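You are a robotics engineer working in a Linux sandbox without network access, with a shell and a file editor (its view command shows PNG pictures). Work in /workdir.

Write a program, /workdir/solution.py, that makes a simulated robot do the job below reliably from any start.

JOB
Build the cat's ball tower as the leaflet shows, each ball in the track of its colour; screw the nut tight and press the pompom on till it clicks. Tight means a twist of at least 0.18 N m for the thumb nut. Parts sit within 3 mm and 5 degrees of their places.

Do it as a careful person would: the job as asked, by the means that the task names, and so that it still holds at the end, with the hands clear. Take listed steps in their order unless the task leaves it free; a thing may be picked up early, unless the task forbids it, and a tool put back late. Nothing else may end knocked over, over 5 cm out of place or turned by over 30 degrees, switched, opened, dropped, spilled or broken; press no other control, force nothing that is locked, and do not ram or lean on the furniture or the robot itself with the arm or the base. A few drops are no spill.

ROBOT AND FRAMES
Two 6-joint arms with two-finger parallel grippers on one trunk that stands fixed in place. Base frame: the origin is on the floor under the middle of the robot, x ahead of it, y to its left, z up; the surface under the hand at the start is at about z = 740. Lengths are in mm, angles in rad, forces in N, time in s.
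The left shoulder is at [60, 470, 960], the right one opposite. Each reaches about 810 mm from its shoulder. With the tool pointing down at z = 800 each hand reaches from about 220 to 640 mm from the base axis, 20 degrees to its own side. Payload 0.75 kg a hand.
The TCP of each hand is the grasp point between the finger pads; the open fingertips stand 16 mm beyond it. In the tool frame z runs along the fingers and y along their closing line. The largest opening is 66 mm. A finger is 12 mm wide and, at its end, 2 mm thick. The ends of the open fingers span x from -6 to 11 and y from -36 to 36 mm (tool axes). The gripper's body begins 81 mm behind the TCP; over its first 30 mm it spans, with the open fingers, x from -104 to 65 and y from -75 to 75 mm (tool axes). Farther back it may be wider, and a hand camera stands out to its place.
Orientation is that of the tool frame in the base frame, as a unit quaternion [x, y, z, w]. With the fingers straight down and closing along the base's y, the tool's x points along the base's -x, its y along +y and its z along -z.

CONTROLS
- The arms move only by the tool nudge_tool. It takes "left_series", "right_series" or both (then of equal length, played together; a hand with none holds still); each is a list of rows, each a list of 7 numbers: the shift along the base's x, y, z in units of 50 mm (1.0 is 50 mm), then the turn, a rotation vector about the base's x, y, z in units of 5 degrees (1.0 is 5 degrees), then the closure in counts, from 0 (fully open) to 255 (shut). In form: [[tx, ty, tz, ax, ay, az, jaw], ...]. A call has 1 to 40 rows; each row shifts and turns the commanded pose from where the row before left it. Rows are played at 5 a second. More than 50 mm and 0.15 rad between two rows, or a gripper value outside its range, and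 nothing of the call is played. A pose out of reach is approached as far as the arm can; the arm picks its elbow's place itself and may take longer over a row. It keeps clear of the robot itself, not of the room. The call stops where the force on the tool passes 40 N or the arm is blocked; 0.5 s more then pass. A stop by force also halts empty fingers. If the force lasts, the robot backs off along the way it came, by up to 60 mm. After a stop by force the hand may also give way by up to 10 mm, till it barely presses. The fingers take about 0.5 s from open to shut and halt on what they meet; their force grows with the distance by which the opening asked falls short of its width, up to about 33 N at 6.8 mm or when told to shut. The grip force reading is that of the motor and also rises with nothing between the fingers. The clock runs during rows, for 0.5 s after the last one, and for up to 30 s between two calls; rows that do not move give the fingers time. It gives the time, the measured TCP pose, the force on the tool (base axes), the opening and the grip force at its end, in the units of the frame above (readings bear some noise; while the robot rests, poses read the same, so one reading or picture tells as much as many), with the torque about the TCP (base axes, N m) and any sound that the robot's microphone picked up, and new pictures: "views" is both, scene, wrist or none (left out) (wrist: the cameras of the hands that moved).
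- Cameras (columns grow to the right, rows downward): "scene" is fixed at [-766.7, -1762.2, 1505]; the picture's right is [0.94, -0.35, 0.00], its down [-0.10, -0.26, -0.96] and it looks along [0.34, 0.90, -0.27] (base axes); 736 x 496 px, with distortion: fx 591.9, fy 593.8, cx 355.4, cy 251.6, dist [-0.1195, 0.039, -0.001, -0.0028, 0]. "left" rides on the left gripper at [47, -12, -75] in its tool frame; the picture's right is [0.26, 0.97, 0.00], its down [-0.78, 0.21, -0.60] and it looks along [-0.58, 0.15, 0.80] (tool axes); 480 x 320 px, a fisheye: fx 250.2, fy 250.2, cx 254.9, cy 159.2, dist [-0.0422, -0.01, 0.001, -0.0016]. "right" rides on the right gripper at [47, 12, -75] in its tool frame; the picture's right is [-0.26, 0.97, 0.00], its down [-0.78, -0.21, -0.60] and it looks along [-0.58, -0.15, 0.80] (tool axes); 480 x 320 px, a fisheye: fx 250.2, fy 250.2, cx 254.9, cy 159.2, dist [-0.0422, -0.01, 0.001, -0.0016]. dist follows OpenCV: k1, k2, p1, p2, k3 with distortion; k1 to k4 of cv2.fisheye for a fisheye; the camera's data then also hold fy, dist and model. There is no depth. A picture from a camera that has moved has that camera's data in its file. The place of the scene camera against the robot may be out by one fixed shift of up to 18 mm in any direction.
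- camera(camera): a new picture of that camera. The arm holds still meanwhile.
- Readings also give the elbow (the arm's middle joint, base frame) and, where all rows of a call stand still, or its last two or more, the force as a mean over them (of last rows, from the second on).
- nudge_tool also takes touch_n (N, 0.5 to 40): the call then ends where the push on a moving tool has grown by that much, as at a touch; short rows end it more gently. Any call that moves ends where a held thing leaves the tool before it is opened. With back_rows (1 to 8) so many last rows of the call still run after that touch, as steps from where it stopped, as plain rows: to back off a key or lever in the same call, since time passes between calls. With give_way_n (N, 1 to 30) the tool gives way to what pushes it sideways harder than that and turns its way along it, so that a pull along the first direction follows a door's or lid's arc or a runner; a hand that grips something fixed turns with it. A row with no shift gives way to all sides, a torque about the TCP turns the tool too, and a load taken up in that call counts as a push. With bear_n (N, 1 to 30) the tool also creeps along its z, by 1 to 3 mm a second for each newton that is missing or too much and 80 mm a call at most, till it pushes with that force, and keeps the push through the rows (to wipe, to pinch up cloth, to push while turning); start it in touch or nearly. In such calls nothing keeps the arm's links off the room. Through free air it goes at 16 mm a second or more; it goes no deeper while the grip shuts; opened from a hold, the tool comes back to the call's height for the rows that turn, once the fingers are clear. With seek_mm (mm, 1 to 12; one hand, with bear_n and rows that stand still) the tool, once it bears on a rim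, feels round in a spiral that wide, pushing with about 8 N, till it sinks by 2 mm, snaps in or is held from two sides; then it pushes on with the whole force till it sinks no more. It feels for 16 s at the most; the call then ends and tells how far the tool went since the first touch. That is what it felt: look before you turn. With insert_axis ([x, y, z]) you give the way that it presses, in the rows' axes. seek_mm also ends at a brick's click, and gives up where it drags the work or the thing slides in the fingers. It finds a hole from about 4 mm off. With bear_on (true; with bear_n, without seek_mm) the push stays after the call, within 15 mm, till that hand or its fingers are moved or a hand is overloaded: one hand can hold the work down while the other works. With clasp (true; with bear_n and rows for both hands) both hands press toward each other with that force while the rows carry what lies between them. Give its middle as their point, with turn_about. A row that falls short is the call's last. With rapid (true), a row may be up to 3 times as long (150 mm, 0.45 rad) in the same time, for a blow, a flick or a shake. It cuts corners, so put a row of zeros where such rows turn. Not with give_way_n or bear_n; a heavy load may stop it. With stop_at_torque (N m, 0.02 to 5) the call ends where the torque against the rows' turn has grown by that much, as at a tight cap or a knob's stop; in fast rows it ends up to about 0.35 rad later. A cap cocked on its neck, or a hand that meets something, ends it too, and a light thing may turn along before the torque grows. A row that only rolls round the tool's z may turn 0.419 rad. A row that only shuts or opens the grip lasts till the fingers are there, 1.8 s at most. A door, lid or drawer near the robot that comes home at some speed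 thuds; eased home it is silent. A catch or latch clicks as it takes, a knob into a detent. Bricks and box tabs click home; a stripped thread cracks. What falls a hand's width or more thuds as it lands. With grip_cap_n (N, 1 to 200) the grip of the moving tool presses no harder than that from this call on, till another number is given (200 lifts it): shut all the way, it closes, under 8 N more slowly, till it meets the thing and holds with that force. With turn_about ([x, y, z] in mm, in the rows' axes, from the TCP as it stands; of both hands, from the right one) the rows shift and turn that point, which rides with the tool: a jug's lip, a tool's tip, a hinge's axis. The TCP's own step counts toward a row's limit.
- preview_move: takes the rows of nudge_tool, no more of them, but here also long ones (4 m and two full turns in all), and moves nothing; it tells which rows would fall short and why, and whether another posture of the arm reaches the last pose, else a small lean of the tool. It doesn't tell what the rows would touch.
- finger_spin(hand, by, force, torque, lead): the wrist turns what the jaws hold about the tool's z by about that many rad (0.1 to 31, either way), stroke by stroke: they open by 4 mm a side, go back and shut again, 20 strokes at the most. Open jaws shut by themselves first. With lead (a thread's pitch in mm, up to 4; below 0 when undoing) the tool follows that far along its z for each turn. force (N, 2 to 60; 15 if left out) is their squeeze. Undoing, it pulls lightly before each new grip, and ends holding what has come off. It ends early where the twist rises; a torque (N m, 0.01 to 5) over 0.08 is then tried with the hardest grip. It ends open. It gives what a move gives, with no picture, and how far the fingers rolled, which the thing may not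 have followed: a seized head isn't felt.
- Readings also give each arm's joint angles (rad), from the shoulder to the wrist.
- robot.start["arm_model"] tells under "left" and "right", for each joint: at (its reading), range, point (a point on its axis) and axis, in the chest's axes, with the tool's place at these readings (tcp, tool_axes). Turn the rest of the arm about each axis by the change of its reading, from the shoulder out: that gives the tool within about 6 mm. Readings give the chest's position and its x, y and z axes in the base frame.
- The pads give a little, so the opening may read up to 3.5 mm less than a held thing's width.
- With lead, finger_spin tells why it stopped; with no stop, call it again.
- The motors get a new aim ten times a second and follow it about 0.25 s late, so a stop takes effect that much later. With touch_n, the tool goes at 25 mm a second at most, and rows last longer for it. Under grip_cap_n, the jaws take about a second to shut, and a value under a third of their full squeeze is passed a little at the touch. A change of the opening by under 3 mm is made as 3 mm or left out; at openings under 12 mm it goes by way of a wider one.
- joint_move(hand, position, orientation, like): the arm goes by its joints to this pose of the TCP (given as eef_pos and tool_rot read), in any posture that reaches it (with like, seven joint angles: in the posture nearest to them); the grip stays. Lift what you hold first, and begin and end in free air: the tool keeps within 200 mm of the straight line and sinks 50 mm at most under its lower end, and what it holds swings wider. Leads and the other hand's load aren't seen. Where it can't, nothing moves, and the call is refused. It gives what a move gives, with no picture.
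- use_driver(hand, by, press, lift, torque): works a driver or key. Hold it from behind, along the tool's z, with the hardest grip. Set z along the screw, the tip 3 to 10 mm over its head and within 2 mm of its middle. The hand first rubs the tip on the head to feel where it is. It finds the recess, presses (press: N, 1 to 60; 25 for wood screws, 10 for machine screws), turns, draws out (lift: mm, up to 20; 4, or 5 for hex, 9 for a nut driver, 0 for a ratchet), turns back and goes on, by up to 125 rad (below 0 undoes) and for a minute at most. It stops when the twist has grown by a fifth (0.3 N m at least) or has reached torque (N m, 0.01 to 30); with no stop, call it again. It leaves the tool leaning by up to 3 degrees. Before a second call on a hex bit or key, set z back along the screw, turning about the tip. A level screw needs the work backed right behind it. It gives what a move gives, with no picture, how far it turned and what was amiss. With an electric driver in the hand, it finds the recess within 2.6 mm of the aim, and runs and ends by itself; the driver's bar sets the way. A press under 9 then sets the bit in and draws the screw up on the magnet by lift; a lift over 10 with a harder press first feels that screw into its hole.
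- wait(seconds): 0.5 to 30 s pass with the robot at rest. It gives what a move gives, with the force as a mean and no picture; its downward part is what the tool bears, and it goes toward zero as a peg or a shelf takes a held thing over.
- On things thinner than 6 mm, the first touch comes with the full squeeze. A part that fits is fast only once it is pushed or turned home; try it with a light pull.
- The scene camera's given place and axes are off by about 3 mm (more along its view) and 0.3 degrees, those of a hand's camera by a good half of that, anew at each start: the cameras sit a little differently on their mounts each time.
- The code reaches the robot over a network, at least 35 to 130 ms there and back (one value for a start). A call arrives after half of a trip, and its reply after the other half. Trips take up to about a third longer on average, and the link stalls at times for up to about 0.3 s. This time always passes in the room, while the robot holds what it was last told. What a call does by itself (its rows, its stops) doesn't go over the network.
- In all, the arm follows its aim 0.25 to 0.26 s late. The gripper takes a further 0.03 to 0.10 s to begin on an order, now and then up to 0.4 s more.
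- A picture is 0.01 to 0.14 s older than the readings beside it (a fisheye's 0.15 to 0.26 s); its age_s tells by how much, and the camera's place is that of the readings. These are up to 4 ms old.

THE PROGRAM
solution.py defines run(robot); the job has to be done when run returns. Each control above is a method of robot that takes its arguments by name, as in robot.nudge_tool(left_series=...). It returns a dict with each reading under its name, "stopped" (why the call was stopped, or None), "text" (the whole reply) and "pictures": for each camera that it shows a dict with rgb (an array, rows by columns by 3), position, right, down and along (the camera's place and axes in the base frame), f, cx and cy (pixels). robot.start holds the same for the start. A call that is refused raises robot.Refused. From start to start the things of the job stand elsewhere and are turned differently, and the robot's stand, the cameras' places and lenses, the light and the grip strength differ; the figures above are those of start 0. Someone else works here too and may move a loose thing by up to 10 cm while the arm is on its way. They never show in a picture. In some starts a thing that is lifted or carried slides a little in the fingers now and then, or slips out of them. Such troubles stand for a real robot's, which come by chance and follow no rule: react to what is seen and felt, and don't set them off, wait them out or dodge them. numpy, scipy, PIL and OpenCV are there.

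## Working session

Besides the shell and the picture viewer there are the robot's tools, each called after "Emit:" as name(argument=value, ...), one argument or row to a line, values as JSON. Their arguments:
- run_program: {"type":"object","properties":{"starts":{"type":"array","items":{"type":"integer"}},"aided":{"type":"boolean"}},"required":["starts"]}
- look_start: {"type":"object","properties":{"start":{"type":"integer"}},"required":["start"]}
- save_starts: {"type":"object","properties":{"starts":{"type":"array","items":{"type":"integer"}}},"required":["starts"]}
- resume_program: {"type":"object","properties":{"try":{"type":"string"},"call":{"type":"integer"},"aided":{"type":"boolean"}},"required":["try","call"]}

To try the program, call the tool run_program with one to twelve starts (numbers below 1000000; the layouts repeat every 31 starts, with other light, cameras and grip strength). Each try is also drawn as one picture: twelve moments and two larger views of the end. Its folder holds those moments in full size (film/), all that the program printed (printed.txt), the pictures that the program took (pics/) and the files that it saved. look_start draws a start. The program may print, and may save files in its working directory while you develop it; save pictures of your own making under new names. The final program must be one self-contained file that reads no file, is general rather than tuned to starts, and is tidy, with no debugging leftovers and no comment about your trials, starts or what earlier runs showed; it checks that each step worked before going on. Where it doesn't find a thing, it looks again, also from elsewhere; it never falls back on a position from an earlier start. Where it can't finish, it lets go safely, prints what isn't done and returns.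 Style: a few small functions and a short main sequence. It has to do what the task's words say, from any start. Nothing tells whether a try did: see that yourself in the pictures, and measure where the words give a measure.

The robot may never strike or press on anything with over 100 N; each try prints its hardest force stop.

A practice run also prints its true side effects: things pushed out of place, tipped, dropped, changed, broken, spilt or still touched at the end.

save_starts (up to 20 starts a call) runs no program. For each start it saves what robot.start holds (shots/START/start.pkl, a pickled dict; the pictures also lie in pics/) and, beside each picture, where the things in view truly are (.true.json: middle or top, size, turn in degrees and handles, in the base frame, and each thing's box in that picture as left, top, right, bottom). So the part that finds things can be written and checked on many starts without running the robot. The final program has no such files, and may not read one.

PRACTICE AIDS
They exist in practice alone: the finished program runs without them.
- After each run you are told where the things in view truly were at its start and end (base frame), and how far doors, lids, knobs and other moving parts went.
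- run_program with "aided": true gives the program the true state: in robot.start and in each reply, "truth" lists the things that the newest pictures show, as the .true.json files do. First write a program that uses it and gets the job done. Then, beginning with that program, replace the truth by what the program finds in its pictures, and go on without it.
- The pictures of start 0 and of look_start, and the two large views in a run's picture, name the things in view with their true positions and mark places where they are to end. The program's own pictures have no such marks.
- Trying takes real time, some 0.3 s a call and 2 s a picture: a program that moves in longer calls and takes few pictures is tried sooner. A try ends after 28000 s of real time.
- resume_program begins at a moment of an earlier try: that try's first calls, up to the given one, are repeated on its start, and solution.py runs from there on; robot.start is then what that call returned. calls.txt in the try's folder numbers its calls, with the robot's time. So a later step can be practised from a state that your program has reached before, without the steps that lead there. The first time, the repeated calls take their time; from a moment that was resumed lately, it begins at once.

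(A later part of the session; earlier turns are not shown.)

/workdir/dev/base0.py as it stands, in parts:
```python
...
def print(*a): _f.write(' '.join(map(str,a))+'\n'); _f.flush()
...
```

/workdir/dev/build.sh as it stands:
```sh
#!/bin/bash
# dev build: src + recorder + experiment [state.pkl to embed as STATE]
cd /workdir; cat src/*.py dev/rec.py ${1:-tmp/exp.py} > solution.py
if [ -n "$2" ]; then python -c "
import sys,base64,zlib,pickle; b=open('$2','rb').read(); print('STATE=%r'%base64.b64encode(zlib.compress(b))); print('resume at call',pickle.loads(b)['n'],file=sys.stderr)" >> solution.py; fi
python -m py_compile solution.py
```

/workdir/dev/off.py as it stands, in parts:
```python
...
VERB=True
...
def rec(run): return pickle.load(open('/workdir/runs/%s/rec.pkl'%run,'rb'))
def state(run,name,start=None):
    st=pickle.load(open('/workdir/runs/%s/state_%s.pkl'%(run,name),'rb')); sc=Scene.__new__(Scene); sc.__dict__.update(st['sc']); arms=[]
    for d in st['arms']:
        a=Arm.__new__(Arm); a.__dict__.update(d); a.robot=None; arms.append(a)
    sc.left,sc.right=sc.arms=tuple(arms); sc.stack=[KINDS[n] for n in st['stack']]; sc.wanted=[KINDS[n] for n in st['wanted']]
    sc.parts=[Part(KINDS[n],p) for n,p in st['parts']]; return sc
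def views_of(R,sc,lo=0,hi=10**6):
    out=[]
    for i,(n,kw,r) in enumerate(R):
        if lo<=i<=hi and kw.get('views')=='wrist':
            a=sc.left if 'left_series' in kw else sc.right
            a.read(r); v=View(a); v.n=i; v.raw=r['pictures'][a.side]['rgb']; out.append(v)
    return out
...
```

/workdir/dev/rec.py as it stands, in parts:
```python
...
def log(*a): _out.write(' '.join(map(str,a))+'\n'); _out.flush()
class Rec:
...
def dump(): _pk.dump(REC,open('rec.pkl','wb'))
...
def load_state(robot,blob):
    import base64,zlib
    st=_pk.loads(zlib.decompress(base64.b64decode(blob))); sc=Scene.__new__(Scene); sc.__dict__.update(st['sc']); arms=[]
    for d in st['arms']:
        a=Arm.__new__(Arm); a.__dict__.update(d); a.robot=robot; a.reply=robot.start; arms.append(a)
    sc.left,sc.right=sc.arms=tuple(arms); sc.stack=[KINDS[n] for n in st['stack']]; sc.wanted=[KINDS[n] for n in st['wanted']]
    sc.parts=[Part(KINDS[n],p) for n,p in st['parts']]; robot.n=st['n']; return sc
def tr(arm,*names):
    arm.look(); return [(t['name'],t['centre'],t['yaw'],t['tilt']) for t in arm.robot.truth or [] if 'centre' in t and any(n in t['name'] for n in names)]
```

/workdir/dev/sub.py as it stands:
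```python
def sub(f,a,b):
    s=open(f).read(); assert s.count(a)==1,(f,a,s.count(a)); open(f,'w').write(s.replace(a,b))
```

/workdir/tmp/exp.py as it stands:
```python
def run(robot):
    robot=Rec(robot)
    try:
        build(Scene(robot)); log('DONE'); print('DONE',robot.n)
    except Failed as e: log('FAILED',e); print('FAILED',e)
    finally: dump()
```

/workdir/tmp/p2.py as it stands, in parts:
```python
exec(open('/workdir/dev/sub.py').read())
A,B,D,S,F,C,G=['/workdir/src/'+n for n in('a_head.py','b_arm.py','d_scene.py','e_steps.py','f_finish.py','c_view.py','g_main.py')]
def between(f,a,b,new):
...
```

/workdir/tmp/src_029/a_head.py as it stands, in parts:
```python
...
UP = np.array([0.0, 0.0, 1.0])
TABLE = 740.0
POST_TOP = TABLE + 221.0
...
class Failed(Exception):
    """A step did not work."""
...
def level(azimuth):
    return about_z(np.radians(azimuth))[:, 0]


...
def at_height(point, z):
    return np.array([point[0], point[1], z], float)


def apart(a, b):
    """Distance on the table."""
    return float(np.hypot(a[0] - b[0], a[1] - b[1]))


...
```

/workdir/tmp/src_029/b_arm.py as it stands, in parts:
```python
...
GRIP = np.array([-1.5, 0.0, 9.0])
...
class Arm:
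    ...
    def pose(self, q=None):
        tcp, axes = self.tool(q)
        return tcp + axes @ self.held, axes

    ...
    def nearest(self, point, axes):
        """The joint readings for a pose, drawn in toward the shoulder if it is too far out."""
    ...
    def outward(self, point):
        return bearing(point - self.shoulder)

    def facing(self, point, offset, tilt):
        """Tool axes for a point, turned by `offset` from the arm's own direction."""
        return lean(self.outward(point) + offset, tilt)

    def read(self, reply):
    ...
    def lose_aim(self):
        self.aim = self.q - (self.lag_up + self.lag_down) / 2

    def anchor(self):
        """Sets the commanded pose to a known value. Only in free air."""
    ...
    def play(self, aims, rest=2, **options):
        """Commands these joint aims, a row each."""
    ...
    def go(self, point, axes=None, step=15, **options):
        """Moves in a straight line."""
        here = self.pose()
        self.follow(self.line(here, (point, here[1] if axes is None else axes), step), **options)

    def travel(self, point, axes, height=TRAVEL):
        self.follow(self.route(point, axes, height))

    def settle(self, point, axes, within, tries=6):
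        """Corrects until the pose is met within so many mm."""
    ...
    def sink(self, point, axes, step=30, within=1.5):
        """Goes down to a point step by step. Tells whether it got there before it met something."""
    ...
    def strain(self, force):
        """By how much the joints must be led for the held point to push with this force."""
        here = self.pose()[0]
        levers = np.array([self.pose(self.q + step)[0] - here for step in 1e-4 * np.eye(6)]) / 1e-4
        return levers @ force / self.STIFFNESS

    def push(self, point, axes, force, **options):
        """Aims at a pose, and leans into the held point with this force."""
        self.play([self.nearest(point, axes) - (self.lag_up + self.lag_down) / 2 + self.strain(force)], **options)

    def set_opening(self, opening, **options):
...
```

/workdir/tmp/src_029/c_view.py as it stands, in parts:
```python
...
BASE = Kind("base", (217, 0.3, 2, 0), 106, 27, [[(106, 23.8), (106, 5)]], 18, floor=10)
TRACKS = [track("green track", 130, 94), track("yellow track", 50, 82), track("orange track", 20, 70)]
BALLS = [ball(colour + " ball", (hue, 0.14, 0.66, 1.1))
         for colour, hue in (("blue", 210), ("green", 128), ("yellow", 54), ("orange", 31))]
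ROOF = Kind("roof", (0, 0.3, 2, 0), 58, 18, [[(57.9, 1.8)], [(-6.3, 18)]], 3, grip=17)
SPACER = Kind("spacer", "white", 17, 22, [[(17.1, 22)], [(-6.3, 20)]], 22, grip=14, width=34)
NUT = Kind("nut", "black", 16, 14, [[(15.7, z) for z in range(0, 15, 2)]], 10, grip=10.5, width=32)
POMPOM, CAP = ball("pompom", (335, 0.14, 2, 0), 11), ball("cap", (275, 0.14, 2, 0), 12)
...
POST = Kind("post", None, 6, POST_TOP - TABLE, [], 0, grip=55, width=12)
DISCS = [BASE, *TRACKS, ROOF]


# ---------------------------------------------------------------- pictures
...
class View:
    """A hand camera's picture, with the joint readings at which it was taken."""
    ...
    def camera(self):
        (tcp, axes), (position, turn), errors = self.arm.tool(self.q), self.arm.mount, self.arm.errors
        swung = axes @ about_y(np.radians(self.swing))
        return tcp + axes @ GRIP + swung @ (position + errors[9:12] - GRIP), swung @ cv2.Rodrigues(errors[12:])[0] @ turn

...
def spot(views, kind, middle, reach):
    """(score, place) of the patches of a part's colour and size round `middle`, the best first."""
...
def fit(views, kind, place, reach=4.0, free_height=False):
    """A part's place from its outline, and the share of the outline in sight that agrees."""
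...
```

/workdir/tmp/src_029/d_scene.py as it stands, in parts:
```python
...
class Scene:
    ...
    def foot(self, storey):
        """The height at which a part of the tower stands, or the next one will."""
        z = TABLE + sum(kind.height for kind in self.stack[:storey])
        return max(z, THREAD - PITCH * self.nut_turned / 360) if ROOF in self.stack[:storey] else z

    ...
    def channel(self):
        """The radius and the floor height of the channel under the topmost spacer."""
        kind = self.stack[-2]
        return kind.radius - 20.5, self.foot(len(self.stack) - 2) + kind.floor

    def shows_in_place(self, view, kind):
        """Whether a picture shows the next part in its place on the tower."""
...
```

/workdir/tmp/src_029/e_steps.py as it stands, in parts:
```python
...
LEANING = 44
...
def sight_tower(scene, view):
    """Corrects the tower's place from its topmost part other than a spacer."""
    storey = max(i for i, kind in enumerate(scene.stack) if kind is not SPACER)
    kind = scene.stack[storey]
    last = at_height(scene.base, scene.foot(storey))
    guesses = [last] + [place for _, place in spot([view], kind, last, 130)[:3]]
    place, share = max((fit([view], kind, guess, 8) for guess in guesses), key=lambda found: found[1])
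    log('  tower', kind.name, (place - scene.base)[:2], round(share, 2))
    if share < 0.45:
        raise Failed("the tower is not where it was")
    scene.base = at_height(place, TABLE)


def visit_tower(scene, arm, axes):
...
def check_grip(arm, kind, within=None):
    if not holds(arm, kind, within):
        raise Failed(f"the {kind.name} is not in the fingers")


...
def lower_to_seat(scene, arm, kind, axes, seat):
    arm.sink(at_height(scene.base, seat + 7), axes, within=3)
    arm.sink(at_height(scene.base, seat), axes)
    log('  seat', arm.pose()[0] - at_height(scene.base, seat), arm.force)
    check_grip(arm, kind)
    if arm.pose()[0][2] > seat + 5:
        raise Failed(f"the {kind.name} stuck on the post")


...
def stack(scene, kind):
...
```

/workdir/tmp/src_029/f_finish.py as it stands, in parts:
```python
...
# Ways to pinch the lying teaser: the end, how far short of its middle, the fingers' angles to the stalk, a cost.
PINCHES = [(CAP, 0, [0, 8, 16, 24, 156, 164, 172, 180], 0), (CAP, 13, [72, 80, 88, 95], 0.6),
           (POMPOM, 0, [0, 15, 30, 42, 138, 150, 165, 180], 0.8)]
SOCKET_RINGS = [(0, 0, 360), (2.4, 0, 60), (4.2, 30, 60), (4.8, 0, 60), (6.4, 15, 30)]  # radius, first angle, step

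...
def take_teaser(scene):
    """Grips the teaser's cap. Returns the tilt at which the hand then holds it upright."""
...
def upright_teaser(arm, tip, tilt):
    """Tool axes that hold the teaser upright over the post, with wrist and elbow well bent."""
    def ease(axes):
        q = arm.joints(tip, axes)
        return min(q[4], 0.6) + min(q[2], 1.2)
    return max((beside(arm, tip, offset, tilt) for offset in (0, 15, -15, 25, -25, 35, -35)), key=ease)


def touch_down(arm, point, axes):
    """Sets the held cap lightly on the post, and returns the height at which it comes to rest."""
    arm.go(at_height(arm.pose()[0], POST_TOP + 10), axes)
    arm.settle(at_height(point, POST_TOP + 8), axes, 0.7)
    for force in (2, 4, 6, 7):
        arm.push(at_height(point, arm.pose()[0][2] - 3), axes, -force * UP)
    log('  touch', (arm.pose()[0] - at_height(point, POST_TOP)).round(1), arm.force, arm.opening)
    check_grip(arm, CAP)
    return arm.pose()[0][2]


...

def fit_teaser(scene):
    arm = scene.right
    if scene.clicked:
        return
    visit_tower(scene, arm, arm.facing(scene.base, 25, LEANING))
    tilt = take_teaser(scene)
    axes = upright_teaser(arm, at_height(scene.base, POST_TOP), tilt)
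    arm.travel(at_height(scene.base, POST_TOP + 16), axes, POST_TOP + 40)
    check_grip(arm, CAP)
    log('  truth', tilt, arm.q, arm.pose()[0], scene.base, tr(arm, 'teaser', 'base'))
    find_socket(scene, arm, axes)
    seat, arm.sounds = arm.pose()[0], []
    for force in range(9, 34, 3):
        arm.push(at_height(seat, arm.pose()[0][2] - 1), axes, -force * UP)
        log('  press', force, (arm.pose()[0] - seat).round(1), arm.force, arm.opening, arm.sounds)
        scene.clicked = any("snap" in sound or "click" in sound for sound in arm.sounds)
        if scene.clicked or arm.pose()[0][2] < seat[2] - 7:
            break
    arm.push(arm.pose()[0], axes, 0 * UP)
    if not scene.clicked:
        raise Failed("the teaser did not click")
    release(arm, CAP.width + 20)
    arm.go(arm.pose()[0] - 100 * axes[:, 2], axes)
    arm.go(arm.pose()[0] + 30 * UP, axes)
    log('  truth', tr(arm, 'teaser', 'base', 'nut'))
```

```bash
cd /workdir; awk '/== state tight/{p=1} p' runs/029_start3/out.txt | grep 'touch\|truth\|tower\|socket\|MISH' | cut -c1-200 | head -32; grep -h '  seat' runs/029_*/out.txt | python -c "
import sys,re,numpy as np
A=np.array([[float(x) for x in re.findall(r'-?\d+\.?\d*',l)] for l in sys.stdin]); print(len(A)); np.set_printoptions(suppress=True,precision=1)
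print(np.percentile(A,[0,5,50,95,100],axis=0))"
```

```text
  tower nut [-0.27 -1.04] 0.78
  truth 46.76839492548679 [ 0.63  0.36  1.51  0.73  0.78 -1.2 ] [452.87 -62.6  977.13] [452.03 -61.93 740.  ] [('tower base', [457.0, -64.0, 850.0], -91.0, 0), ('pompom teaser', [457.0, -66.0, 1017.0]
  touch [ 0.2 -0.3 -1.3] [-0.8 -2.4 10.9] 22.7
  touch [ 0.8  0.1 -2.4] [1.2 1.5 6.7] 22.7
  touch [-0.6  0.5 -1.6] [-1.9 -1.1  7.2] 22.7
  touch [ 0.7 -1.4 -1.4] [-0.6 -2.   5.8] 22.7
  touch [ 0.6 -0.5 -1.5] [-1.4 -1.9  8. ] 22.7
  touch [-1.  -1.  -3.1] [0.  0.2 3.8] 22.7
  touch [ 0.  -0.7 -2.6] [ 0.8 -0.3  3.3] 22.7
  touch [ 0.3 -1.1 -1.6] [-1.1 -2.2  8.7] 22.7
  touch [-0.2  0.8 -1.5] [-2.7 -2.8  8.7] 22.7
  touch [ 0.9 -0.6 -1.4] [-0.7 -1.6  8.7] 22.7
  touch [-1.8  0.8 -3. ] [-3.2 -5.  10.8] 22.7
  touch [-0.1 -1.1 -3. ] [-2.2 -3.9 11.2] 22.7
  touch [ 1.   0.2 -1.5] [ 0.  -0.4  9.2] 22.7
  touch [ 0.6  0.6 -1.7] [-1.1 -1.7  8.3] 22.7
  touch [-0.3  0.6 -1.4] [-1.2 -2.3  8. ] 22.7
  touch [ 1.  -1.1 -1.5] [-0.4 -1.2  8.1] 22.7
  touch [ 1.3  0.2 -1.4] [-0.6 -1.2  7.1] 22.7
  touch [-0.7 -0.9 -2.2] [-3.6 -5.4  9.2] 22.7
  touch [-0.2 -0.7 -1.5] [-0.8 -1.6  7.9] 22.7
  touch [ 1.4 -0.8 -1.4] [-0.7 -1.6  8.9] 22.7
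  touch [ 0.2 -0.3 -1.4] [-1.2 -1.6  7.3] 22.7
  touch [ 1.3 -0.2 -1.7] [-2.  -1.7  7.6] 22.7
  touch [ 1.4 -0.2 -1.3] [ 0.4 -1.3  6.5] 22.7
  touch [-0.  -0.5 -1.5] [-1.2 -1.3  9.1] 22.7
  touch [-0.7 -0.5 -1.4] [ 0.6 -1.1  4.1] 22.7
  touch [-0.4 -0.1 -1.5] [ 0.2 -0.9  6.7] 22.7
  touch [-0.4 -1.4 -1.5] [-4.9 -6.8 11.6] 22.7
  touch [ 0.8 -0.3 -1.6] [-0.8 -2.1  7.2] 22.7
  touch [ 1.2  0.6 -1.3] [-0.1 -2.1 10. ] 22.7
  touch [ 0.4  0.4 -1.6] [-1.  -0.6  6.6] 22.7
101
[[ -1.1  -1.5  -1.3 -11.  -11.5  -1.7]
 [ -0.8  -1.2  -0.8  -5.7  -5.9  -0.1]
 [  0.   -0.4   0.4  -1.4  -0.2   1.7]
 [  0.8   0.3   1.8   2.4   5.7   6.7]
 [  2.2   0.6   5.9  10.    8.2  10.9]]
```

```bash
cd /workdir; cat > tmp/exp_seek.py <<'EOF'
def run(robot):
    robot=Rec(robot); scene=load_state(robot,STATE); arm=scene.right
    try:
        visit_tower(scene, arm, arm.facing(scene.base, 25, LEANING))
        tilt = take_teaser(scene)
        axes = upright_teaser(arm, at_height(scene.base, POST_TOP), tilt)
        arm.travel(at_height(scene.base, POST_TOP + 16), axes, POST_TOP + 40)
        log('truth', arm.pose()[0], scene.base, tr(arm,'teaser','base'))
        for sh in ([0,0,0],[3,0,0],[0,3,0],[-3,-2,0]):
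            touch_down(arm, scene.base+sh, axes)
            log('truth', tr(arm,'teaser','base'))
            r=robot.nudge_tool(right_series=[[0,0,0,0,0,0,255]]*3, bear_n=8, seek_mm=6, insert_axis=[0,0,-1])
            arm.read(r); log('after',arm.pose()[0]-at_height(scene.base,POST_TOP),arm.force,arm.opening, tr(arm,'teaser','base'))
            if arm.sounds and 'snap' in arm.sounds[-1]: break
            arm.lose_aim(); arm.go(arm.pose()[0]+35*UP,axes); arm.anchor(); arm.go(at_height(scene.base,POST_TOP+16),axes)
    except Failed as e: log('FAILED',e)
    finally: dump()
EOF
bash dev/build.sh tmp/exp_seek.py runs/029_start3/state_tight.pkl
```

```text
resume at call 629
```

Emit:
resume_program(
  try="029_start3",
  call=629,
  aided=true,
)

```text
start 3: the program ran to its end; ended at 1412 s after 17 calls; force stops 0; side effects: none; picture: runs/030_start3/film.png
truly, at the start (base frame, mm): tower base middle [488.0, -83.0, 850.0], turned -90.0 degrees; blue ball middle [671.0, -505.0, 756.0], turned -118.0 degrees; tower spacer middle [334.0, 189.0, 751.0], turned -115.0 degrees; green track middle [490.0, 226.0, 750.0], turned -85.0 degrees; green ball middle [330.0, -426.0, 760.0], turned 31.0 degrees; tower spacer middle [347.0, 302.0, 751.0], turned 82.0 degrees; yellow track middle [525.0, -358.0, 750.0], turned -90.0 degrees; yellow ball middle [592.0, -493.0, 756.0], turned -61.0 degrees; tower spacer middle [517.0, 69.0, 751.0], turned 52.0 degrees; orange track middle [363.0, -270.0, 750.0], turned -91.0 degrees; orange ball middle [300.0, -510.0, 756.0], turned -164.0 degrees; tower spacer middle [580.0, 71.0, 751.0], turned -168.0 degrees; tower roof middle [360.0, 77.0, 749.0], turned -90.0 degrees; thumb nut middle [511.0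, -241.0, 747.0], turned -170.0 degrees; pompom teaser middle [502.0, -525.0, 752.0], turned 174.0 degrees; ball stand middle [358.0, -418.0, 744.0], turned -90.0 degrees
truly, at the end (base frame, mm): tower base middle [457.0, -64.0, 850.0], turned -91.0 degrees; blue ball middle [381.0, -99.0, 766.0], turned -39.0 degrees; tower spacer middle [457.0, -64.0, 820.0], turned -123.0 degrees; green track middle [457.0, -65.0, 799.0], turned -101.0 degrees; green ball middle [392.0, -94.0, 808.0], turned 108.0 degrees; tower spacer middle [457.0, -65.0, 778.0], turned 59.0 degrees; yellow track middle [456.0, -64.0, 841.0], turned -64.0 degrees; yellow ball middle [400.0, -87.0, 850.0], turned 3.0 degrees; tower spacer middle [457.0, -64.0, 862.0], turned 45.0 degrees; orange track middle [457.0, -64.0, 883.0], turned -73.0 degrees; orange ball middle [412.0, -85.0, 892.0], turned -71.0 degrees; tower spacer middle [457.0, -64.0, 904.0], turned -172.0 degrees; tower roof middle [457.0, -64.0, 924.0], turned -85.0 degrees; thumb nut middle [457.0, -64.0, 940.0], turned -172.0 degrees; pompom teaser middle [513.0, -526.0, 751.0], turned 104.0 degrees; address label middle [575.0, -603.0, 815.0], turned -90.0 degrees
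```

```bash
cd /workdir; cut -c1-330 runs/030_start3/out.txt | grep -v ' sink'
```

```text
  tower nut [-0.08 -1.2 ] 0.79
  sight cap [0.34 1.15 0.  ] 1
  sight pompom [-0.35  0.91  0.  ] 1.0
  teaser [ 527.64 -523.74  740.  ] [ 470.65 -518.36  740.  ] 57.248087786729 174.60291830052333 [('pompom teaser', [502.0, -525.0, 752.0], 174.0, 91)]
  options []
turn teaser 1.611745977324677 cap 13 0.43822186881547287 30 95 [ 524.21 -368.09  740.  ] 59.778385253274905
  sight cap [-0.63  0.03  0.  ] 1
  sight cap [-0.62 -0.09  0.  ] 1
  sight cap [ 0.49 -0.19  0.  ] 1
  at grip [-0.61 -0.07  0.51] [0.5 0.6 0.7]
  closed 20.3
  carry 23 [162, 162, 162, 162, 162, 162, 162] True
   #646 nudge_tool 1411.7 stopped in row 5 (right hand): the held thing left the tool; the commanded pose is now the measured one ['stopped in row 5 (right hand): the held thing left the tool; the commanded pose is now the measured one']
FAILED the right arm was stopped
```

```bash
cd /workdir; ls runs/030_start3/pics | grep png | tr '\n' ' '; python - <<'EOF'
import cv2,glob,numpy as np
fs=sorted(glob.glob('/workdir/runs/030_start3/pics/*right.png'))[-3:]
ims=[cv2.resize(cv2.imread(f)[::-1,::-1][30:250,100:380].copy(),None,fx=2,fy=2,interpolation=cv2.INTER_CUBIC) for f in fs[-2:]]
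cv2.imwrite('/workdir/tmp/v.png',np.hstack(ims))
EOF
```

```text
687_right.png 690_right.png 691_right.png 692_right.png 694_right.png 697_right.png 700_right.png 
```

View /workdir/tmp/v.png

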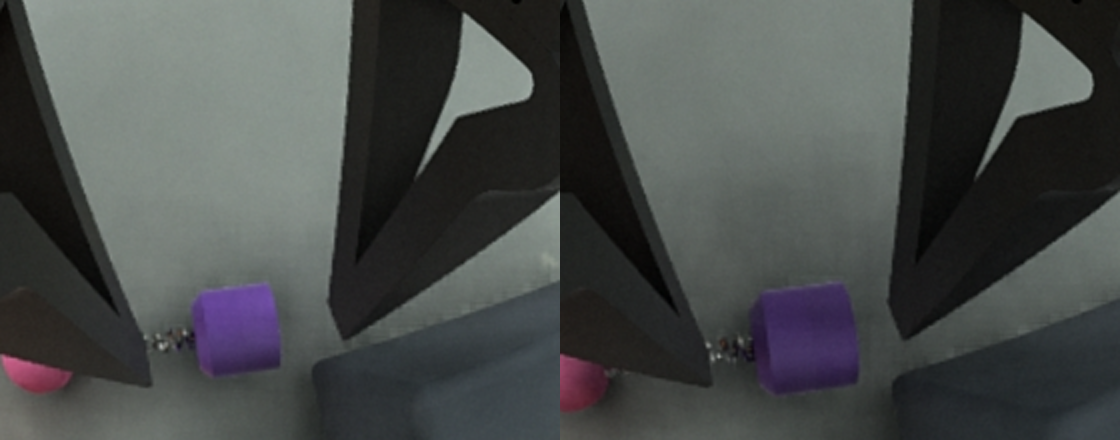

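```bash
cd /workdir; sed -i 's/(CAP, 13, \[72/(CAP, 10.5, [72/' src/f_finish.py; bash dev/build.sh tmp/exp_seek.py runs/029_start3/state_tight.pkl
```

```text
resume at call 629
```

Emit:
resume_program(
  try="029_start3",
  call=629,
  aided=true,
)

```text
start 3: the program ran to its end; ended at 1567 s after 99 calls; force stops 0; side effects: wj teaser is still touched; picture: runs/031_start3/film.png
truly, at the start (base frame, mm): tower base middle [488.0, -83.0, 850.0], turned -90.0 degrees; blue ball middle [671.0, -505.0, 756.0], turned -118.0 degrees; tower spacer middle [334.0, 189.0, 751.0], turned -115.0 degrees; green track middle [490.0, 226.0, 750.0], turned -85.0 degrees; green ball middle [330.0, -426.0, 760.0], turned 31.0 degrees; tower spacer middle [347.0, 302.0, 751.0], turned 82.0 degrees; yellow track middle [525.0, -358.0, 750.0], turned -90.0 degrees; yellow ball middle [592.0, -493.0, 756.0], turned -61.0 degrees; tower spacer middle [517.0, 69.0, 751.0], turned 52.0 degrees; orange track middle [363.0, -270.0, 750.0], turned -91.0 degrees; orange ball middle [300.0, -510.0, 756.0], turned -164.0 degrees; tower spacer middle [580.0, 71.0, 751.0], turned -168.0 degrees; tower roof middle [360.0, 77.0, 749.0], turned -90.0 degrees; thumb nut middle [511.0, -241.0, 747.0], turned -170.0 degrees; pompom teaser middle [502.0, -525.0, 752.0], turned 174.0 degrees; ball stand middle [358.0, -418.0, 744.0], turned -90.0 degrees
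truly, at the end (base frame, mm): tower base middle [457.0, -64.0, 850.0], turned -91.0 degrees; blue ball middle [395.0, -124.0, 766.0], turned 147.0 degrees; green track middle [457.0, -64.0, 799.0], turned -101.0 degrees; green ball middle [411.0, -123.0, 808.0], turned -8.0 degrees; yellow track middle [456.0, -64.0, 841.0], turned -64.0 degrees; orange track middle [456.0, -64.0, 883.0], turned -73.0 degrees; orange ball middle [412.0, -89.0, 892.0], turned -45.0 degrees; tower roof middle [457.0, -64.0, 924.0], turned -85.0 degrees; thumb nut middle [457.0, -64.0, 940.0], turned -172.0 degrees; pompom teaser middle [457.0, -67.0, 1021.0], turned -112.0 degrees; ball tower leaflet middle [712.0, -83.0, 873.0], turned -90.0 degrees; kitchen scale middle [720.0, 500.0, 909.0], turned 90.0 degrees; ball stand middle [358.0, -418.0, 744.0], turned -90.0 degrees
```

```bash
cd /workdir; cut -c1-330 runs/031_start3/out.txt | grep -v ' sink\|sight'
```

```text
  tower nut [-0.09 -1.18] 0.78
  teaser [ 527.55 -524.04  740.  ] [ 470.68 -518.61  740.  ] 57.13110449210512 174.54730202534859 [('pompom teaser', [502.0, -525.0, 752.0], 174.0, 91)]
  options []
turn teaser 1.7278670722982326 cap 10.5 0.5536958927591862 30 95 [ 524.21 -368.07  740.  ] 59.83722287735574
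  at grip [-1.06  0.37  0.73] [-3.1  0.9  3.4]
  closed 20.3
  carry 23 [162, 162, 162, 162, 162, 162, 162] True
  put [-0.34 -0.2   0.42] [-7.2 -0.6  8. ]
    cand pompom 0.96 1.0 [ 499. -418.  740.]
  teaser [ 527.64 -369.09  740.  ] [ 498.53 -417.84  740.  ] 56.77999859490235 -120.8423133399889 [('pompom teaser', [517.0, -398.0, 751.0], -36.0, 91)]
  options [(np.float64(0.11), 44), (np.float64(0.27), 36), (np.float64(0.43), 28)]
  at grip [-0.36  0.44 -0.51] [-0.6  0.9  1.1]
  closed 22.7
truth [452.68 -63.37 978.29] [452.21 -62.07 740.  ] [('tower base', [457.0, -64.0, 850.0], -91.0, 0), ('pompom teaser', [457.0, -67.0, 1016.0], -112.0, 0)]
  touch [-0.3 -1.1 -0.2] [-0.9 -1.7  4.4] 22.7
truth [('tower base', [457.0, -64.0, 850.0], -91.0, 0), ('pompom teaser', [456.0, -67.0, 999.0], -111.0, 1)]
   #681 nudge_tool 1483.7 stopped in row 3 (right hand): it sank and bears again, or is held from two sides; the commanded pose is now the measured one ['the right tool went since the first touch: [1.1, 3.1, -7.8]', 'stopped in row 3 (right hand): it sank and bears again, or is held from two sides; the commanded pose is now the 
after [ 0.72  2.07 -8.  ] [-0.9 -1.1  3.1] 22.7 [('tower base', [457.0, -64.0, 850.0], -91.0, 0), ('pompom teaser', [457.0, -65.0, 992.0], -112.0, 1)]
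  touch [-0.3 -0.8 -0.4] [-0.5 -1.1  7.2] 22.7
truth [('tower base', [457.0, -64.0, 850.0], -91.0, 0), ('pompom teaser', [460.0, -67.0, 999.0], -112.0, 1)]
   #697 nudge_tool 1509.0 stopped in row 3 (right hand): it sank and bears again, or is held from two sides; the commanded pose is now the measured one ['the right tool went since the first touch: [-1.9, 2.8, -7.9]', 'stopped in row 3 (right hand): it sank and bears again, or is held from two sides; the commanded pose is now the
after [ 1.09  1.89 -8.06] [-3.3 -3.9  5. ] 22.7 [('tower base', [457.0, -64.0, 850.0], -91.0, 0), ('pompom teaser', [458.0, -65.0, 992.0], -111.0, 1)]
  touch [-0.5 -1.1 -1.9] [0.4 0.1 2.2] 22.7
truth [('tower base', [457.0, -64.0, 850.0], -91.0, 0), ('pompom teaser', [457.0, -64.0, 997.0], -111.0, 1)]
   #709 nudge_tool 1538.7 None ['the right tool went since the first touch: [-6.1, -8.2, 3.0]']
after [-5.12 -5.85 -4.86] [10.6  7.7  9.3] 22.7 [('tower base', [454.0, -68.0, 854.0], -91.0, 2), ('pompom teaser', [451.0, -73.0, 995.0], -113.0, 2)]
  touch [ 0.1 -0.9 -0.3] [-1.2 -1.4  6.9] 22.7
truth [('tower base', [457.0, -64.0, 850.0], -91.0, 0), ('pompom teaser', [454.0, -69.0, 999.0], -112.0, 1)]
   #724 nudge_tool 1562.2 stopped in row 3 (right hand): it sank and bears again, or is held from two sides; the commanded pose is now the measured one ['the right tool went since the first touch: [3.1, 5.3, -7.9]', 'stopped in row 3 (right hand): it sank and bears again, or is held from two sides; the commanded pose is now the 
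after [ 0.42  2.87 -8.17] [-3. -3.  4.] 22.7 [('tower base', [457.0, -64.0, 850.0], -91.0, 0), ('pompom teaser', [457.0, -64.0, 992.0], -112.0, 1)]
```

```bash
cd /workdir; cat > tmp/exp_seek.py <<'EOF'
def rock(arm, axes, down, side):
    here = arm.pose()[0]
    aim = arm.nearest(here - 3 * UP, axes) - (arm.lag_up + arm.lag_down) / 2
    arm.play([aim + arm.strain(side * level(a) - down * UP) for a in range(0, 405, 45)] + [aim + arm.strain(-down * UP)])
def run(robot):
    robot=Rec(robot); scene=load_state(robot,STATE); arm=scene.right
    try:
        visit_tower(scene, arm, arm.facing(scene.base, 25, LEANING))
        tilt = take_teaser(scene)
        axes = upright_teaser(arm, at_height(scene.base, POST_TOP), tilt)
        arm.travel(at_height(scene.base, POST_TOP + 16), axes, POST_TOP + 40)
        log('truth', arm.pose()[0], scene.base, tr(arm,'teaser','base'))
        c=scene.base+[0.7,2.6,0]
        for side in (2.5,4):
          for sh in ([0,0,0],[1.5,0,0],[-1.5,0,0],[0,1.5,0],[0,-1.5,0],[2.7,0,0],[-2.7,0,0],[0,2.7,0],[0,-2.7,0],[4,0,0],[0,-4,0],[7,0,0]):
            point=c+sh
            arm.go(at_height(arm.pose()[0], POST_TOP + 10), axes)
            arm.settle(at_height(point, POST_TOP + 8), axes, 0.7)
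            for force in (2, 4, 6): arm.push(at_height(point, arm.pose()[0][2] - 3), axes, -force * UP)
            a=arm.pose()[0]-at_height(c,POST_TOP); f=arm.force
            rock(arm,axes,6,side); b=arm.pose()[0]-at_height(c,POST_TOP); g=arm.force
            rock(arm,axes,6,side)
            log('T',side,sh[:2],a.round(1),f,'|',b.round(1),g,'|',(arm.pose()[0]-at_height(c,POST_TOP)).round(1),arm.force,arm.sounds)
        log(tr(arm,'teaser','base'))
    except Failed as e: log('FAILED',e)
    finally: dump()
EOF
bash dev/build.sh tmp/exp_seek.py runs/029_start3/state_tight.pkl
```

```text
resume at call 629
```

Emit:
resume_program(
  try="029_start3",
  call=629,
  aided=true,
)

```text
start 3: the program ran to its end; ended at 1835 s after 277 calls; force stops 0; side effects: wj tower foot is still touched; wj teaser is still touched; picture: runs/032_start3/film.png
truly, at the start (base frame, mm): tower base middle [488.0, -83.0, 850.0], turned -90.0 degrees; blue ball middle [671.0, -505.0, 756.0], turned -118.0 degrees; tower spacer middle [334.0, 189.0, 751.0], turned -115.0 degrees; green track middle [490.0, 226.0, 750.0], turned -85.0 degrees; green ball middle [330.0, -426.0, 760.0], turned 31.0 degrees; tower spacer middle [347.0, 302.0, 751.0], turned 82.0 degrees; yellow track middle [525.0, -358.0, 750.0], turned -90.0 degrees; yellow ball middle [592.0, -493.0, 756.0], turned -61.0 degrees; tower spacer middle [517.0, 69.0, 751.0], turned 52.0 degrees; orange track middle [363.0, -270.0, 750.0], turned -91.0 degrees; orange ball middle [300.0, -510.0, 756.0], turned -164.0 degrees; tower spacer middle [580.0, 71.0, 751.0], turned -168.0 degrees; tower roof middle [360.0, 77.0, 749.0], turned -90.0 degrees; thumb nut middle [511.0, -241.0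, 747.0], turned -170.0 degrees; pompom teaser middle [502.0, -525.0, 752.0], turned 174.0 degrees; ball stand middle [358.0, -418.0, 744.0], turned -90.0 degrees
truly, at the end (base frame, mm): tower base middle [457.0, -64.0, 850.0], turned -91.0 degrees; blue ball middle [380.0, -99.0, 766.0], turned -39.0 degrees; green track middle [457.0, -65.0, 799.0], turned -101.0 degrees; green ball middle [391.0, -96.0, 808.0], turned 109.0 degrees; yellow track middle [456.0, -64.0, 841.0], turned -64.0 degrees; yellow ball middle [400.0, -89.0, 850.0], turned 0.0 degrees; orange track middle [457.0, -64.0, 883.0], turned -73.0 degrees; orange ball middle [414.0, -85.0, 892.0], turned -72.0 degrees; tower roof middle [457.0, -64.0, 924.0], turned -85.0 degrees; thumb nut middle [457.0, -64.0, 940.0], turned -172.0 degrees; pompom teaser middle [465.0, -65.0, 999.0], turned -111.0 degrees; ball tower leaflet middle [712.0, -83.0, 873.0], turned -90.0 degrees; kitchen scale middle [720.0, 500.0, 909.0], turned 90.0 degrees; ball stand middle [358.0, -418.0, 744.0], turned -90.0 degrees
```

```bash
cd /workdir; cut -c1-200 runs/032_start3/out.txt | grep  '^T\|FAIL\|^\[\|^truth\|#'
```

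```text
truth [453.56 -63.8  974.59] [452.15 -62.15 740.  ] [('tower base', [457.0, -64.0, 850.0], -91.0, 0), ('pompom teaser', [457.0, -67.0, 1013.0], -110.0, 1)]
T 2.5 [0, 0] [-0.6 -1.2 -5. ] [1.  2.9 1.4] | [ 0.1 -0.9 -8. ] [1.4 1.1 8.6] | [ 0.3 -0.3 -8.1] [-0.2  0.8  9.3] []
T 2.5 [1.5, 0] [ 0.7 -1.1 -1.3] [-0.5 -0.9 -0.2] | [ 0.9 -0.6 -1.6] [-1.9 -2.1 11. ] | [ 1.  -0.5 -1.7] [-3.4 -4.9 11.1] []
T 2.5 [-1.5, 0] [-2.7 -1.6  0.1] [0.2 0.5 2.9] | [-1.3 -1.4 -1.3] [1.  1.1 6.4] | [-0.9 -1.1 -1.8] [1.1 1.5 6.9] []
T 2.5 [0, 1.5] [0.2 1.4 1.6] [-0.9  0.3  1.6] | [ 0.1 -0.2 -6.7] [-1.3 -0.3 -0.2] | [ 0.6 -0.5 -7.9] [-2.3 -2.6  9.9] []
T 2.5 [0, -1.5] [-0.5 -3.2  0.2] [ 0.4 -0.2  2.9] | [-0.6 -2.  -1.3] [0.9 3.  5.5] | [-0.9 -1.5 -5.2] [3.  4.3 1.1] []
T 2.5 [2.7, 0] [ 2.9 -1.4  3.2] [ 0.2 -0.3  0.8] | [ 3.6 -2.1 -0. ] [ 0.9 -0.7  6.6] | [ 5.1 -1.7  0.1] [-0.3 -1.5  6.5] []
T 2.5 [-2.7, 0] [-2.6 -0.8  0.6] [-0.5  0.   1.4] | [-0.3 -1.6 -3.5] [3.7 3.8 2.7] | [-0.7 -1.5 -7.6] [0.4 0.9 4.1] []
T 2.5 [0, 2.7] [-0.2  2.1  0. ] [ 0.7 -1.2  4.6] | [ 1.8  2.6 -0. ] [ 0.1 -1.4  9. ] | [ 1.7  2.9 -0. ] [-2.8 -1.4  8.6] []
T 2.5 [0, -2.7] [-0.8 -3.9  1.3] [0.5 0.7 0.6] | [ 0.8 -3.7 -0.2] [0.8 0.7 7.6] | [ 1.4 -3.4 -0.1] [-0.9  0.3  6.3] []
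T 2.5 [4, 0] [ 4.  -0.8 -0.1] [-0.9 -0.7  4.8] | [ 5.9 -0.6  0.2] [-1.8 -1.3  7.9] | [ 6.  -0.3  0.2] [-0.9 -1.6  7.9] []
T 2.5 [0, -4] [-0.7 -4.   1.2] [ 0.  -0.4  1.1] | [ 0.6 -3.9 -0.1] [2.  0.2 7.5] | [-1.  -1.6 -1.6] [1.1 1.1 3.8] []
T 2.5 [7, 0] [ 7.3 -1.4 -0.1] [-1.3 -1.9  6.4] | [ 7.4 -0.8 -0.2] [-2.2 -1.3  8.1] | [ 7.4 -0.1 -0.2] [-2.2 -1.4  7.5] []
T 4 [0, 0] [ 0.6 -0.9 -0.3] [1.2 0.1 1.3] | [-0.4 -1.4 -6.2] [0.5 0.6 0.9] | [ 0.2 -0.6 -7.9] [-0.5  0.   6.9] []
T 4 [1.5, 0] [ 0.7 -0.5 -1.5] [-0.5 -0.3  2.1] | [ 0.9 -0.5 -1.7] [-3.  -2.8  9.5] | [ 0.2 -0.5 -8. ] [0.  0.  3.8] []
T 4 [-1.5, 0] [-2.2 -0.1 -0.6] [ 0.5 -0.2  2. ] | [-0.8 -1.1 -7.4] [ 2.6  2.1 -0.1] | [ 0.1 -0.9 -8.1] [ 0.1 -0.6  8.7] []
T 4 [0, 1.5] [ 0.5  0.4 -1.4] [-1.5 -2.5  6.7] | [ 0.7  0.3 -1.5] [-4.  -3.6  8.3] | [ 0.5 -0.2 -2.1] [-3.3 -2.9  7.9] []
T 4 [0, -1.5] [ 0.3 -2.7 -0.1] [1.  0.5 1.1] | [-0.6 -1.2 -5.9] [1.6 2.4 1.4] | [ 0.5 -0.6 -8. ] [-2.5 -1.2  6.7] []
T 4 [2.7, 0] [ 2.  -0.6  1.3] [1.5 0.4 0. ] | [ 3.7 -0.1 -0. ] [0.9 0.7 6.1] | [ 4.7 -0.1 -0.4] [ 0.1 -0.5  7.4] []
T 4 [-2.7, 0] [-4.3 -0.7  1.8] [-0.7  0.8  1.3] | [-1.4 -1.6 -1.1] [2.6 2.9 4.5] | [-0.5 -1.3 -2.4] [3.6 3.6 1.8] []
T 4 [0, 2.7] [-1.   2.6  0. ] [0.3 0.2 1.5] | [-0.2  4.2 -0. ] [-0.2 -0.3  9.6] | [-0.7  4.7 -0.1] [-1.2 -0.6  7.8] []
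T 4 [0, -2.7] [ 0.8 -4.   0.9] [-1.2 -0.9  0.5] | [-0.6 -2.2 -1.2] [1.3 2.4 3.3] | [-0.9 -1.7 -4.8] [1.7 2.9 0. ] []
T 4 [4, 0] [ 4.1 -1.  -0.2] [1.1 0.5 4. ] | [ 4.6  0.5 -0.3] [ 0.4 -0.2 10.3] | [ 5.7 -0.1 -0.1] [-0.1  0.   6.1] []
T 4 [0, -4] [-0.1 -4.8  0.5] [0.6 0.  0.9] | [-0.8 -2.4 -1. ] [1.3 2.8 3. ] | [-0.8 -1.7 -5.3] [2.7 3.3 2. ] []
T 4 [7, 0] [ 6.5 -1.6 -0. ] [1.5 0.2 2.8] | [ 7.6 -0.7 -0.2] [-0.5 -0.2 10.2] | [ 7.8 -0.7 -0.2] [-2.5 -2.2  8. ] []
[('tower base', [457.0, -64.0, 850.0], -91.0, 0), ('pompom teaser', [465.0, -65.0, 999.0], -111.0, 1)]
```

```bash
cd /workdir; for s in 17 10 12 6; do grep '  touch' runs/029_start$s/out.txt | awk '{printf "%s", $0}' | sed 's/  touch//g; s/  */ /g' | cut -c1-330; echo; done
cat > tmp/ed.py <<'EOF'
exec(open('/workdir/dev/sub.py').read())
B,E,F,G=('/workdir/src/'+n for n in('b_arm.py','e_steps.py','f_finish.py','g_main.py'))
sub(B,'''    def push(self, point, axes, force, **options):
        """Aims at a pose, and leans into the held point with this force."""
        self.play([self.nearest(point, axes) - (self.lag_up + self.lag_down) / 2 + self.strain(force)], **options)
''','''    def push(self, point, axes, *forces, **options):
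        """Aims at a pose, and leans into the held point with these forces in turn."""
        aim = self.nearest(point, axes) - (self.lag_up + self.lag_down) / 2
        self.play([aim + self.strain(force) for force in forces], **options)
''')
s=open(F).read(); a=s.index('def touch_down'); b=s.index('def fit_teaser')
s=s[:a]+'''def rock(arm, axes, sideways):
    """Bears down on the held cap and leans on it to each side in turn. Returns the height at which it then rests."""
    leans = [sideways * level(azimuth) for azimuth in range(0, 405, 45)] + [0 * UP]
    arm.push(arm.pose()[0] - 3 * UP, axes, *(np.array(leans) - 6 * UP))
    log('   rock', (arm.pose()[0][2] - POST_TOP).round(1), arm.force, arm.opening)
    check_grip(arm, CAP)
    return arm.pose()[0][2]


def touch_down(arm, point, axes):
    """Sets the held cap lightly on the post, and returns the height at which it comes to rest."""
    arm.go(at_height(arm.pose()[0], POST_TOP + 10), axes)
    arm.settle(at_height(point, POST_TOP + 8), axes, 0.7)
    for force in (2, 4, 6, 6):
        arm.push(at_height(point, arm.pose()[0][2] - 3), axes, -force * UP)
    log('  touch', (arm.pose()[0] - at_height(point, POST_TOP)).round(1), arm.force, arm.opening)
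    return rock(arm, axes, 2.5)


def find_socket(scene, arm, axes):
    """Feels round for the socket's mouth, where the cap rests a little deeper, and rocks it on to the post's tip."""
    inward = arm.outward(scene.base) + 180
    rim = touch_down(arm, scene.base + 7.5 * level(inward - 90), axes)
    for shift in [radius * level(inward + angle) for radius, step in SOCKET_RINGS for angle in range(0, 360, step)]:
        height = touch_down(arm, scene.base + shift, axes)
        rim = max(rim, height)
        for _ in range(4):
            if 0.7 < rim - height < 5:
                height = rock(arm, axes, 5)
        if rim - height >= 5:
            log('  socket', shift)
            return
    raise Failed("the cap's socket was not found")


'''+s[b:]
open(F,'w').write(s)
sub(F,"SOCKET_RINGS = [(0, 0, 360), (2.4, 0, 60), (4.2, 30, 60), (4.8, 0, 60), (6.4, 15, 30)]  # radius, first angle, step",
"SOCKET_RINGS = [(0.6, 360), (3, 60), (5.8, 30)]  # a radius, and the angle from one touch to the next")
# tower sighting
sub(E,'''    """Corrects the tower's place from its topmost part other than a spacer."""
    storey = max(i for i, kind in enumerate(scene.stack) if kind is not SPACER)
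    kind = scene.stack[storey]
    last = at_height(scene.base, scene.foot(storey))
    guesses = [last] + [place for _, place in spot([view], kind, last, 130)[:3]]
    place, share = max((fit([view], kind, guess, 8) for guess in guesses), key=lambda found: found[1])
    log('  tower', kind.name, (place - scene.base)[:2], round(share, 2))
''','''    """Corrects the tower's place from its topmost part other than a spacer, or the next one if that is there."""
    count, found = len(scene.stack), []
    for storey in (count - 2, count) if scene.stack[-1] is SPACER else (count - 1,):
        kind, last = STOREYS[storey], at_height(scene.base, scene.foot(storey))
        if storey < count or scene.shows_in_place(view, kind):
            guesses = [last] + [place for _, place in spot([view], kind, last, 130)[:3]]
            found += [fit([view], kind, guess, 8) for guess in guesses]
    place, share = max(found, key=lambda fitted: fitted[1])
    log('  tower', kind.name, round(place[2]), (place - scene.base)[:2], round(share, 2))
''')
sub('/workdir/src/c_view.py',"DISCS = [BASE, *TRACKS, ROOF]\n","DISCS = [BASE, *TRACKS, ROOF]\nSTOREYS = [kind for disc in DISCS for kind in (disc, NUT if disc is ROOF else SPACER)]\n")
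sub(E,'''    arm.sink(at_height(scene.base, seat + 7), axes, within=3)
    arm.sink(at_height(scene.base, seat), axes)
    log('  seat', arm.pose()[0] - at_height(scene.base, seat), arm.force)
    check_grip(arm, kind)
    if arm.pose()[0][2] > seat + 5:
        raise Failed(f"the {kind.name} stuck on the post")
''','''    """Lowers the held part along the post. Where it binds, the hand gives way to the side."""
    axis = scene.base
    for _ in range(4):
        arm.sink(at_height(axis, seat + 7), axes, within=3)
        arm.sink(at_height(axis, seat), axes)
        log('  seat', arm.pose()[0] - at_height(scene.base, seat), arm.force)
        check_grip(arm, kind)
        if arm.pose()[0][2] < seat + 4:
            return
        axis = at_height(arm.pose()[0] + 0.3 * arm.force, TABLE)
        arm.go(at_height(axis, arm.pose()[0][2] + 8), axes)
    if arm.pose()[0][2] > seat + 18:
        raise Failed(f"the {kind.name} stuck on the post")
''')
EOF
python tmp/ed.py
```

```text
 [-0.4 -0.8 -3.8] [-1.9 -1.1 7.2] 22.6 [ 0.3 -0.7 -5.6] [-2.8 -3.9 9.2] 22.6 [-0.3 -0.8 -5.2] [0.7 1.5 3.5] 22.6 [ -1.5 -0.2 -11.3] [1.8 3.2 1.7] 22.6

 [ 0.6 0. -1.9] [-1.6 -1.7 10.5] 22.8 [-1.4 0.6 -1.8] [-3.1 -3.4 10. ] 22.8 [ 0.3 0.5 -1.8] [-0.9 -2.1 9. ] 22.8 [-0. -0. -1.8] [-1.3 -1. 7.6] 22.8 [-1.3 0.4 -3.3] [1.2 0.9 3. ] 22.8 [-0.9 -0.3 -9.6] [ 0.4 -0.2 3.9] 22.8

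 [-0.3 -1.6 -1.1] [-2.9 -2.3 8.6] 22.9 [-0.1 0.3 -1.8] [1. 1.2 6.5] 22.9 [-0.9 0.6 -1.1] [-1.1 -0.2 10. ] 22.9 [ 0. 1. -0.9] [-2. -1.1 10.2] 22.9 [ 1.4 1. -0.9] [-2.5 -2.7 9.1] 22.9 [-0.9 0.5 -9.1] [ 0.9 0.1 10.5] 22.9

 [ 0.1 0.2 -1. ] [-1. -2.9 9.1] 22.7 [ 0.1 -0.2 -3.2] [1.9 1.9 5.5] 22.7 [-1.4 0.2 -1.4] [-0.2 -1.5 5.8] 22.7 [-0.1 -0.6 -1.2] [-0.1 -2.9 7.9] 22.7 [-0.3 -0.9 -1.5] [-2. -1.9 7.4] 22.7 [-1.8 -0.7 -7.1] [-0.5 0.3 0.3] 22.7
```

```bash
cd /workdir; cat > tmp/t1.py <<'EOF'
exec(open('/workdir/dev/off.py').read()); VERB=False
names={'green track':TRACKS[0],'yellow track':TRACKS[1],'orange track':TRACKS[2],'tower roof':ROOF}
Z={BASE:740,TRACKS[0]:789,TRACKS[1]:831,TRACKS[2]:873,ROOF:915}
res={}
for s in (1,3,4,6,8,10,12,17):
    run='029_start%d'%s; R=rec(run); sc=state(run,'roof'); n=pickle.load(open('runs/%s/state_nut.pkl'%run,'rb'))['n']
    top=BASE; base=None; ref={}
    for i,(nm,kw,r) in enumerate(R[:n]):
        for t in r.get('truth') or []:
            if t['name']=='tower base': base=t['centre']
        for t in r.get('truth') or []:
            k=names.get(t['name'])
            if k and base and apart(t['centre'],base)<3 and abs(t['centre'][2]-Z[k]-k.height/2)<2 and Z[k]>Z[top]: top=k
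        if kw.get('views')!='wrist' or i<50: continue
        a=sc.left if 'left_series' in kw else sc.right; a.read(r); a.held=GRIP
        p=a.pose()[0]
        if p[2]<950 or apart(p,sc.base)>135: continue
        v=View(a); shut=kw[a.side+'_series'][-1][6]>254
        pl,sh=fit([v],top,at_height(sc.base,Z[top]),8)
        if not shut: ref[a.side,top]=pl; continue
        what=('disc ' if a.opening<30.2 and top is not ROOF else 'small ')+('near' if apart(p,sc.base)>30 else 'over')
        d=v.camera()[1].T@(pl-ref.get((a.side,top),pl))
        res.setdefault((what,top.name),[]).append((round(float(sh),1),round(apart(pl,ref.get((a.side,top),pl)),1)))
for k in sorted(res): print(k,*['%.1f/%.1f'%x for x in res[k]])
EOF
python tmp/t1.py
```

```text
('disc near', 'base') 0.0/0.5 0.0/0.3 0.0/3.9 0.0/0.2 0.0/1.4 0.0/1.1 0.0/0.8 0.0/0.8
('disc near', 'green track') 0.0/1.7 0.0/1.4 0.0/3.2 0.0/1.4 0.0/2.4 0.0/1.3 0.0/1.1 0.0/0.4
('disc near', 'orange track') 0.4/0.8 0.5/0.8 0.5/1.1 0.5/0.4 0.5/0.2 0.5/0.6 0.0/0.0 0.5/0.1
('disc near', 'yellow track') 0.0/1.3 0.2/14.0 0.0/0.6 0.0/0.4 0.0/1.5 0.0/2.6 0.0/0.9 0.0/1.1 0.0/0.8
('disc over', 'base') 0.0/0.5 0.0/0.3 0.0/3.9 0.0/0.2 0.0/1.4 0.0/1.1 0.0/0.8 0.0/0.8
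('disc over', 'green track') 0.0/1.7 0.0/1.4 0.0/3.2 0.0/1.4 0.0/2.4 0.0/1.3 0.0/1.1 0.0/0.4
('disc over', 'orange track') 0.0/0.1 0.0/4.1 0.0/3.6 0.0/0.0 0.0/0.0 0.0/0.0 0.0/0.0 0.0/4.1
('disc over', 'yellow track') 0.0/10.9 0.0/1.7 0.2/3.3 0.0/0.4 0.0/8.8 0.0/16.0 0.2/9.4 0.0/6.4 0.0/0.8
('small over', 'base') 0.7/0.0 0.8/0.4 0.7/0.0 0.8/0.3 0.6/0.6 0.7/0.4 0.7/0.1 0.6/0.0
('small over', 'green track') 0.4/0.9 0.5/0.7 0.5/0.1 0.5/1.0 0.5/0.5 0.5/0.3 0.5/0.6 0.6/0.6
('small over', 'orange track') 0.5/3.9 0.6/0.4 0.5/1.5 0.6/0.5 0.4/3.3 0.6/0.5 0.5/2.9 0.5/1.4
('small over', 'roof') 0.5/0.4 0.5/0.3 0.4/0.4 0.4/1.4 0.5/0.5 0.4/0.4 0.3/2.9 0.5/0.3
('small over', 'yellow track') 0.5/0.0 0.4/3.6 0.5/1.3 0.6/0.9 0.4/0.9 0.6/0.3 0.5/0.5 0.5/1.7
```

```bash
cd /workdir; cat > tmp/t2.py <<'EOF'
exec(open('/workdir/dev/off.py').read()); VERB=False
import os
ims=[]; rows={}
for run in sorted(os.path.basename(d) for d in glob.glob('/workdir/runs/02[89]_start*')):
    if not os.path.exists('runs/%s/state_roof.pkl'%run): continue
    R=rec(run); sc=state(run,'roof'); full=list(sc.stack); k=0
    for i,(nm,kw,r) in enumerate(R):
        side='left' if 'left_series' in kw else 'right'
        if k<4 and kw.get('views')=='wrist' and abs(kw[side+'_series'][-1][6]-255*(1-42/66))<.1:
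            a=getattr(sc,side); a.read(r); v=View(a); sc.stack=full[:2*k+2]; kind=BALLS[k]; k+=1
            radius,floor=sc.channel(); c=spot([v],kind,at_height(sc.base,floor),radius+10)
            c=[s for s,p in c if abs(apart(p,sc.base)-radius)<8]; rows.setdefault(kind.name,[]).append(round(float(max(c+[0])),2))
            if k==3 and max(c+[0])<0.75:
                im=r['pictures'][side]['rgb'][::-1,::-1,::-1].copy(); cv2.putText(im,run,(3,14),0,.5,(0,255,255)); 
                ims+=[im[:, 60:420],cv2.cvtColor((v.saturation[::-1,::-1]*255).clip(0,255).astype(np.uint8),cv2.COLOR_GRAY2BGR)[:,60:420]]
for k,v in rows.items(): print(k,v)
ims=ims[:8]
while len(ims)%4: ims.append(ims[0]*0)
cv2.imwrite('tmp/v.png',np.vstack([np.hstack(ims[i:i+4]) for i in range(0,len(ims),4)]))
EOF
python tmp/t2.py
```

```text
blue ball [0.86, 0.87, 0.85, 0.83, 0.8, 0.73, 0.73, 0.81, 0.83, 0.84, 0.85, 0.72, 0.88, 0.91, 0.88, 0.76, 0.93, 0.92]
green ball [0.99, 0.9, 0.73, 0.88, 0.94, 0.7, 0.95, 0.93, 0.94, 0.96, 0.92, 0.77, 0.92, 0.95, 0.91, 0.84, 0.98, 0.9]
yellow ball [0.99, 0.97, 0.97, 0.97, 0.73, 0.51, 0.84, 0.92, 0.99, 0.93, 0.48, 0.44, 0.98, 0.95, 0.98, 0.94, 0.72, 0.99]
orange ball [0.91, 0.96, 0.97, 0.97, 0.98, 0.77, 0.93, 0.97, 0.96, 0.99, 0.83, 0.99, 0.98, 0.99, 0.96, 0.95, 0.92, 1.0]
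```

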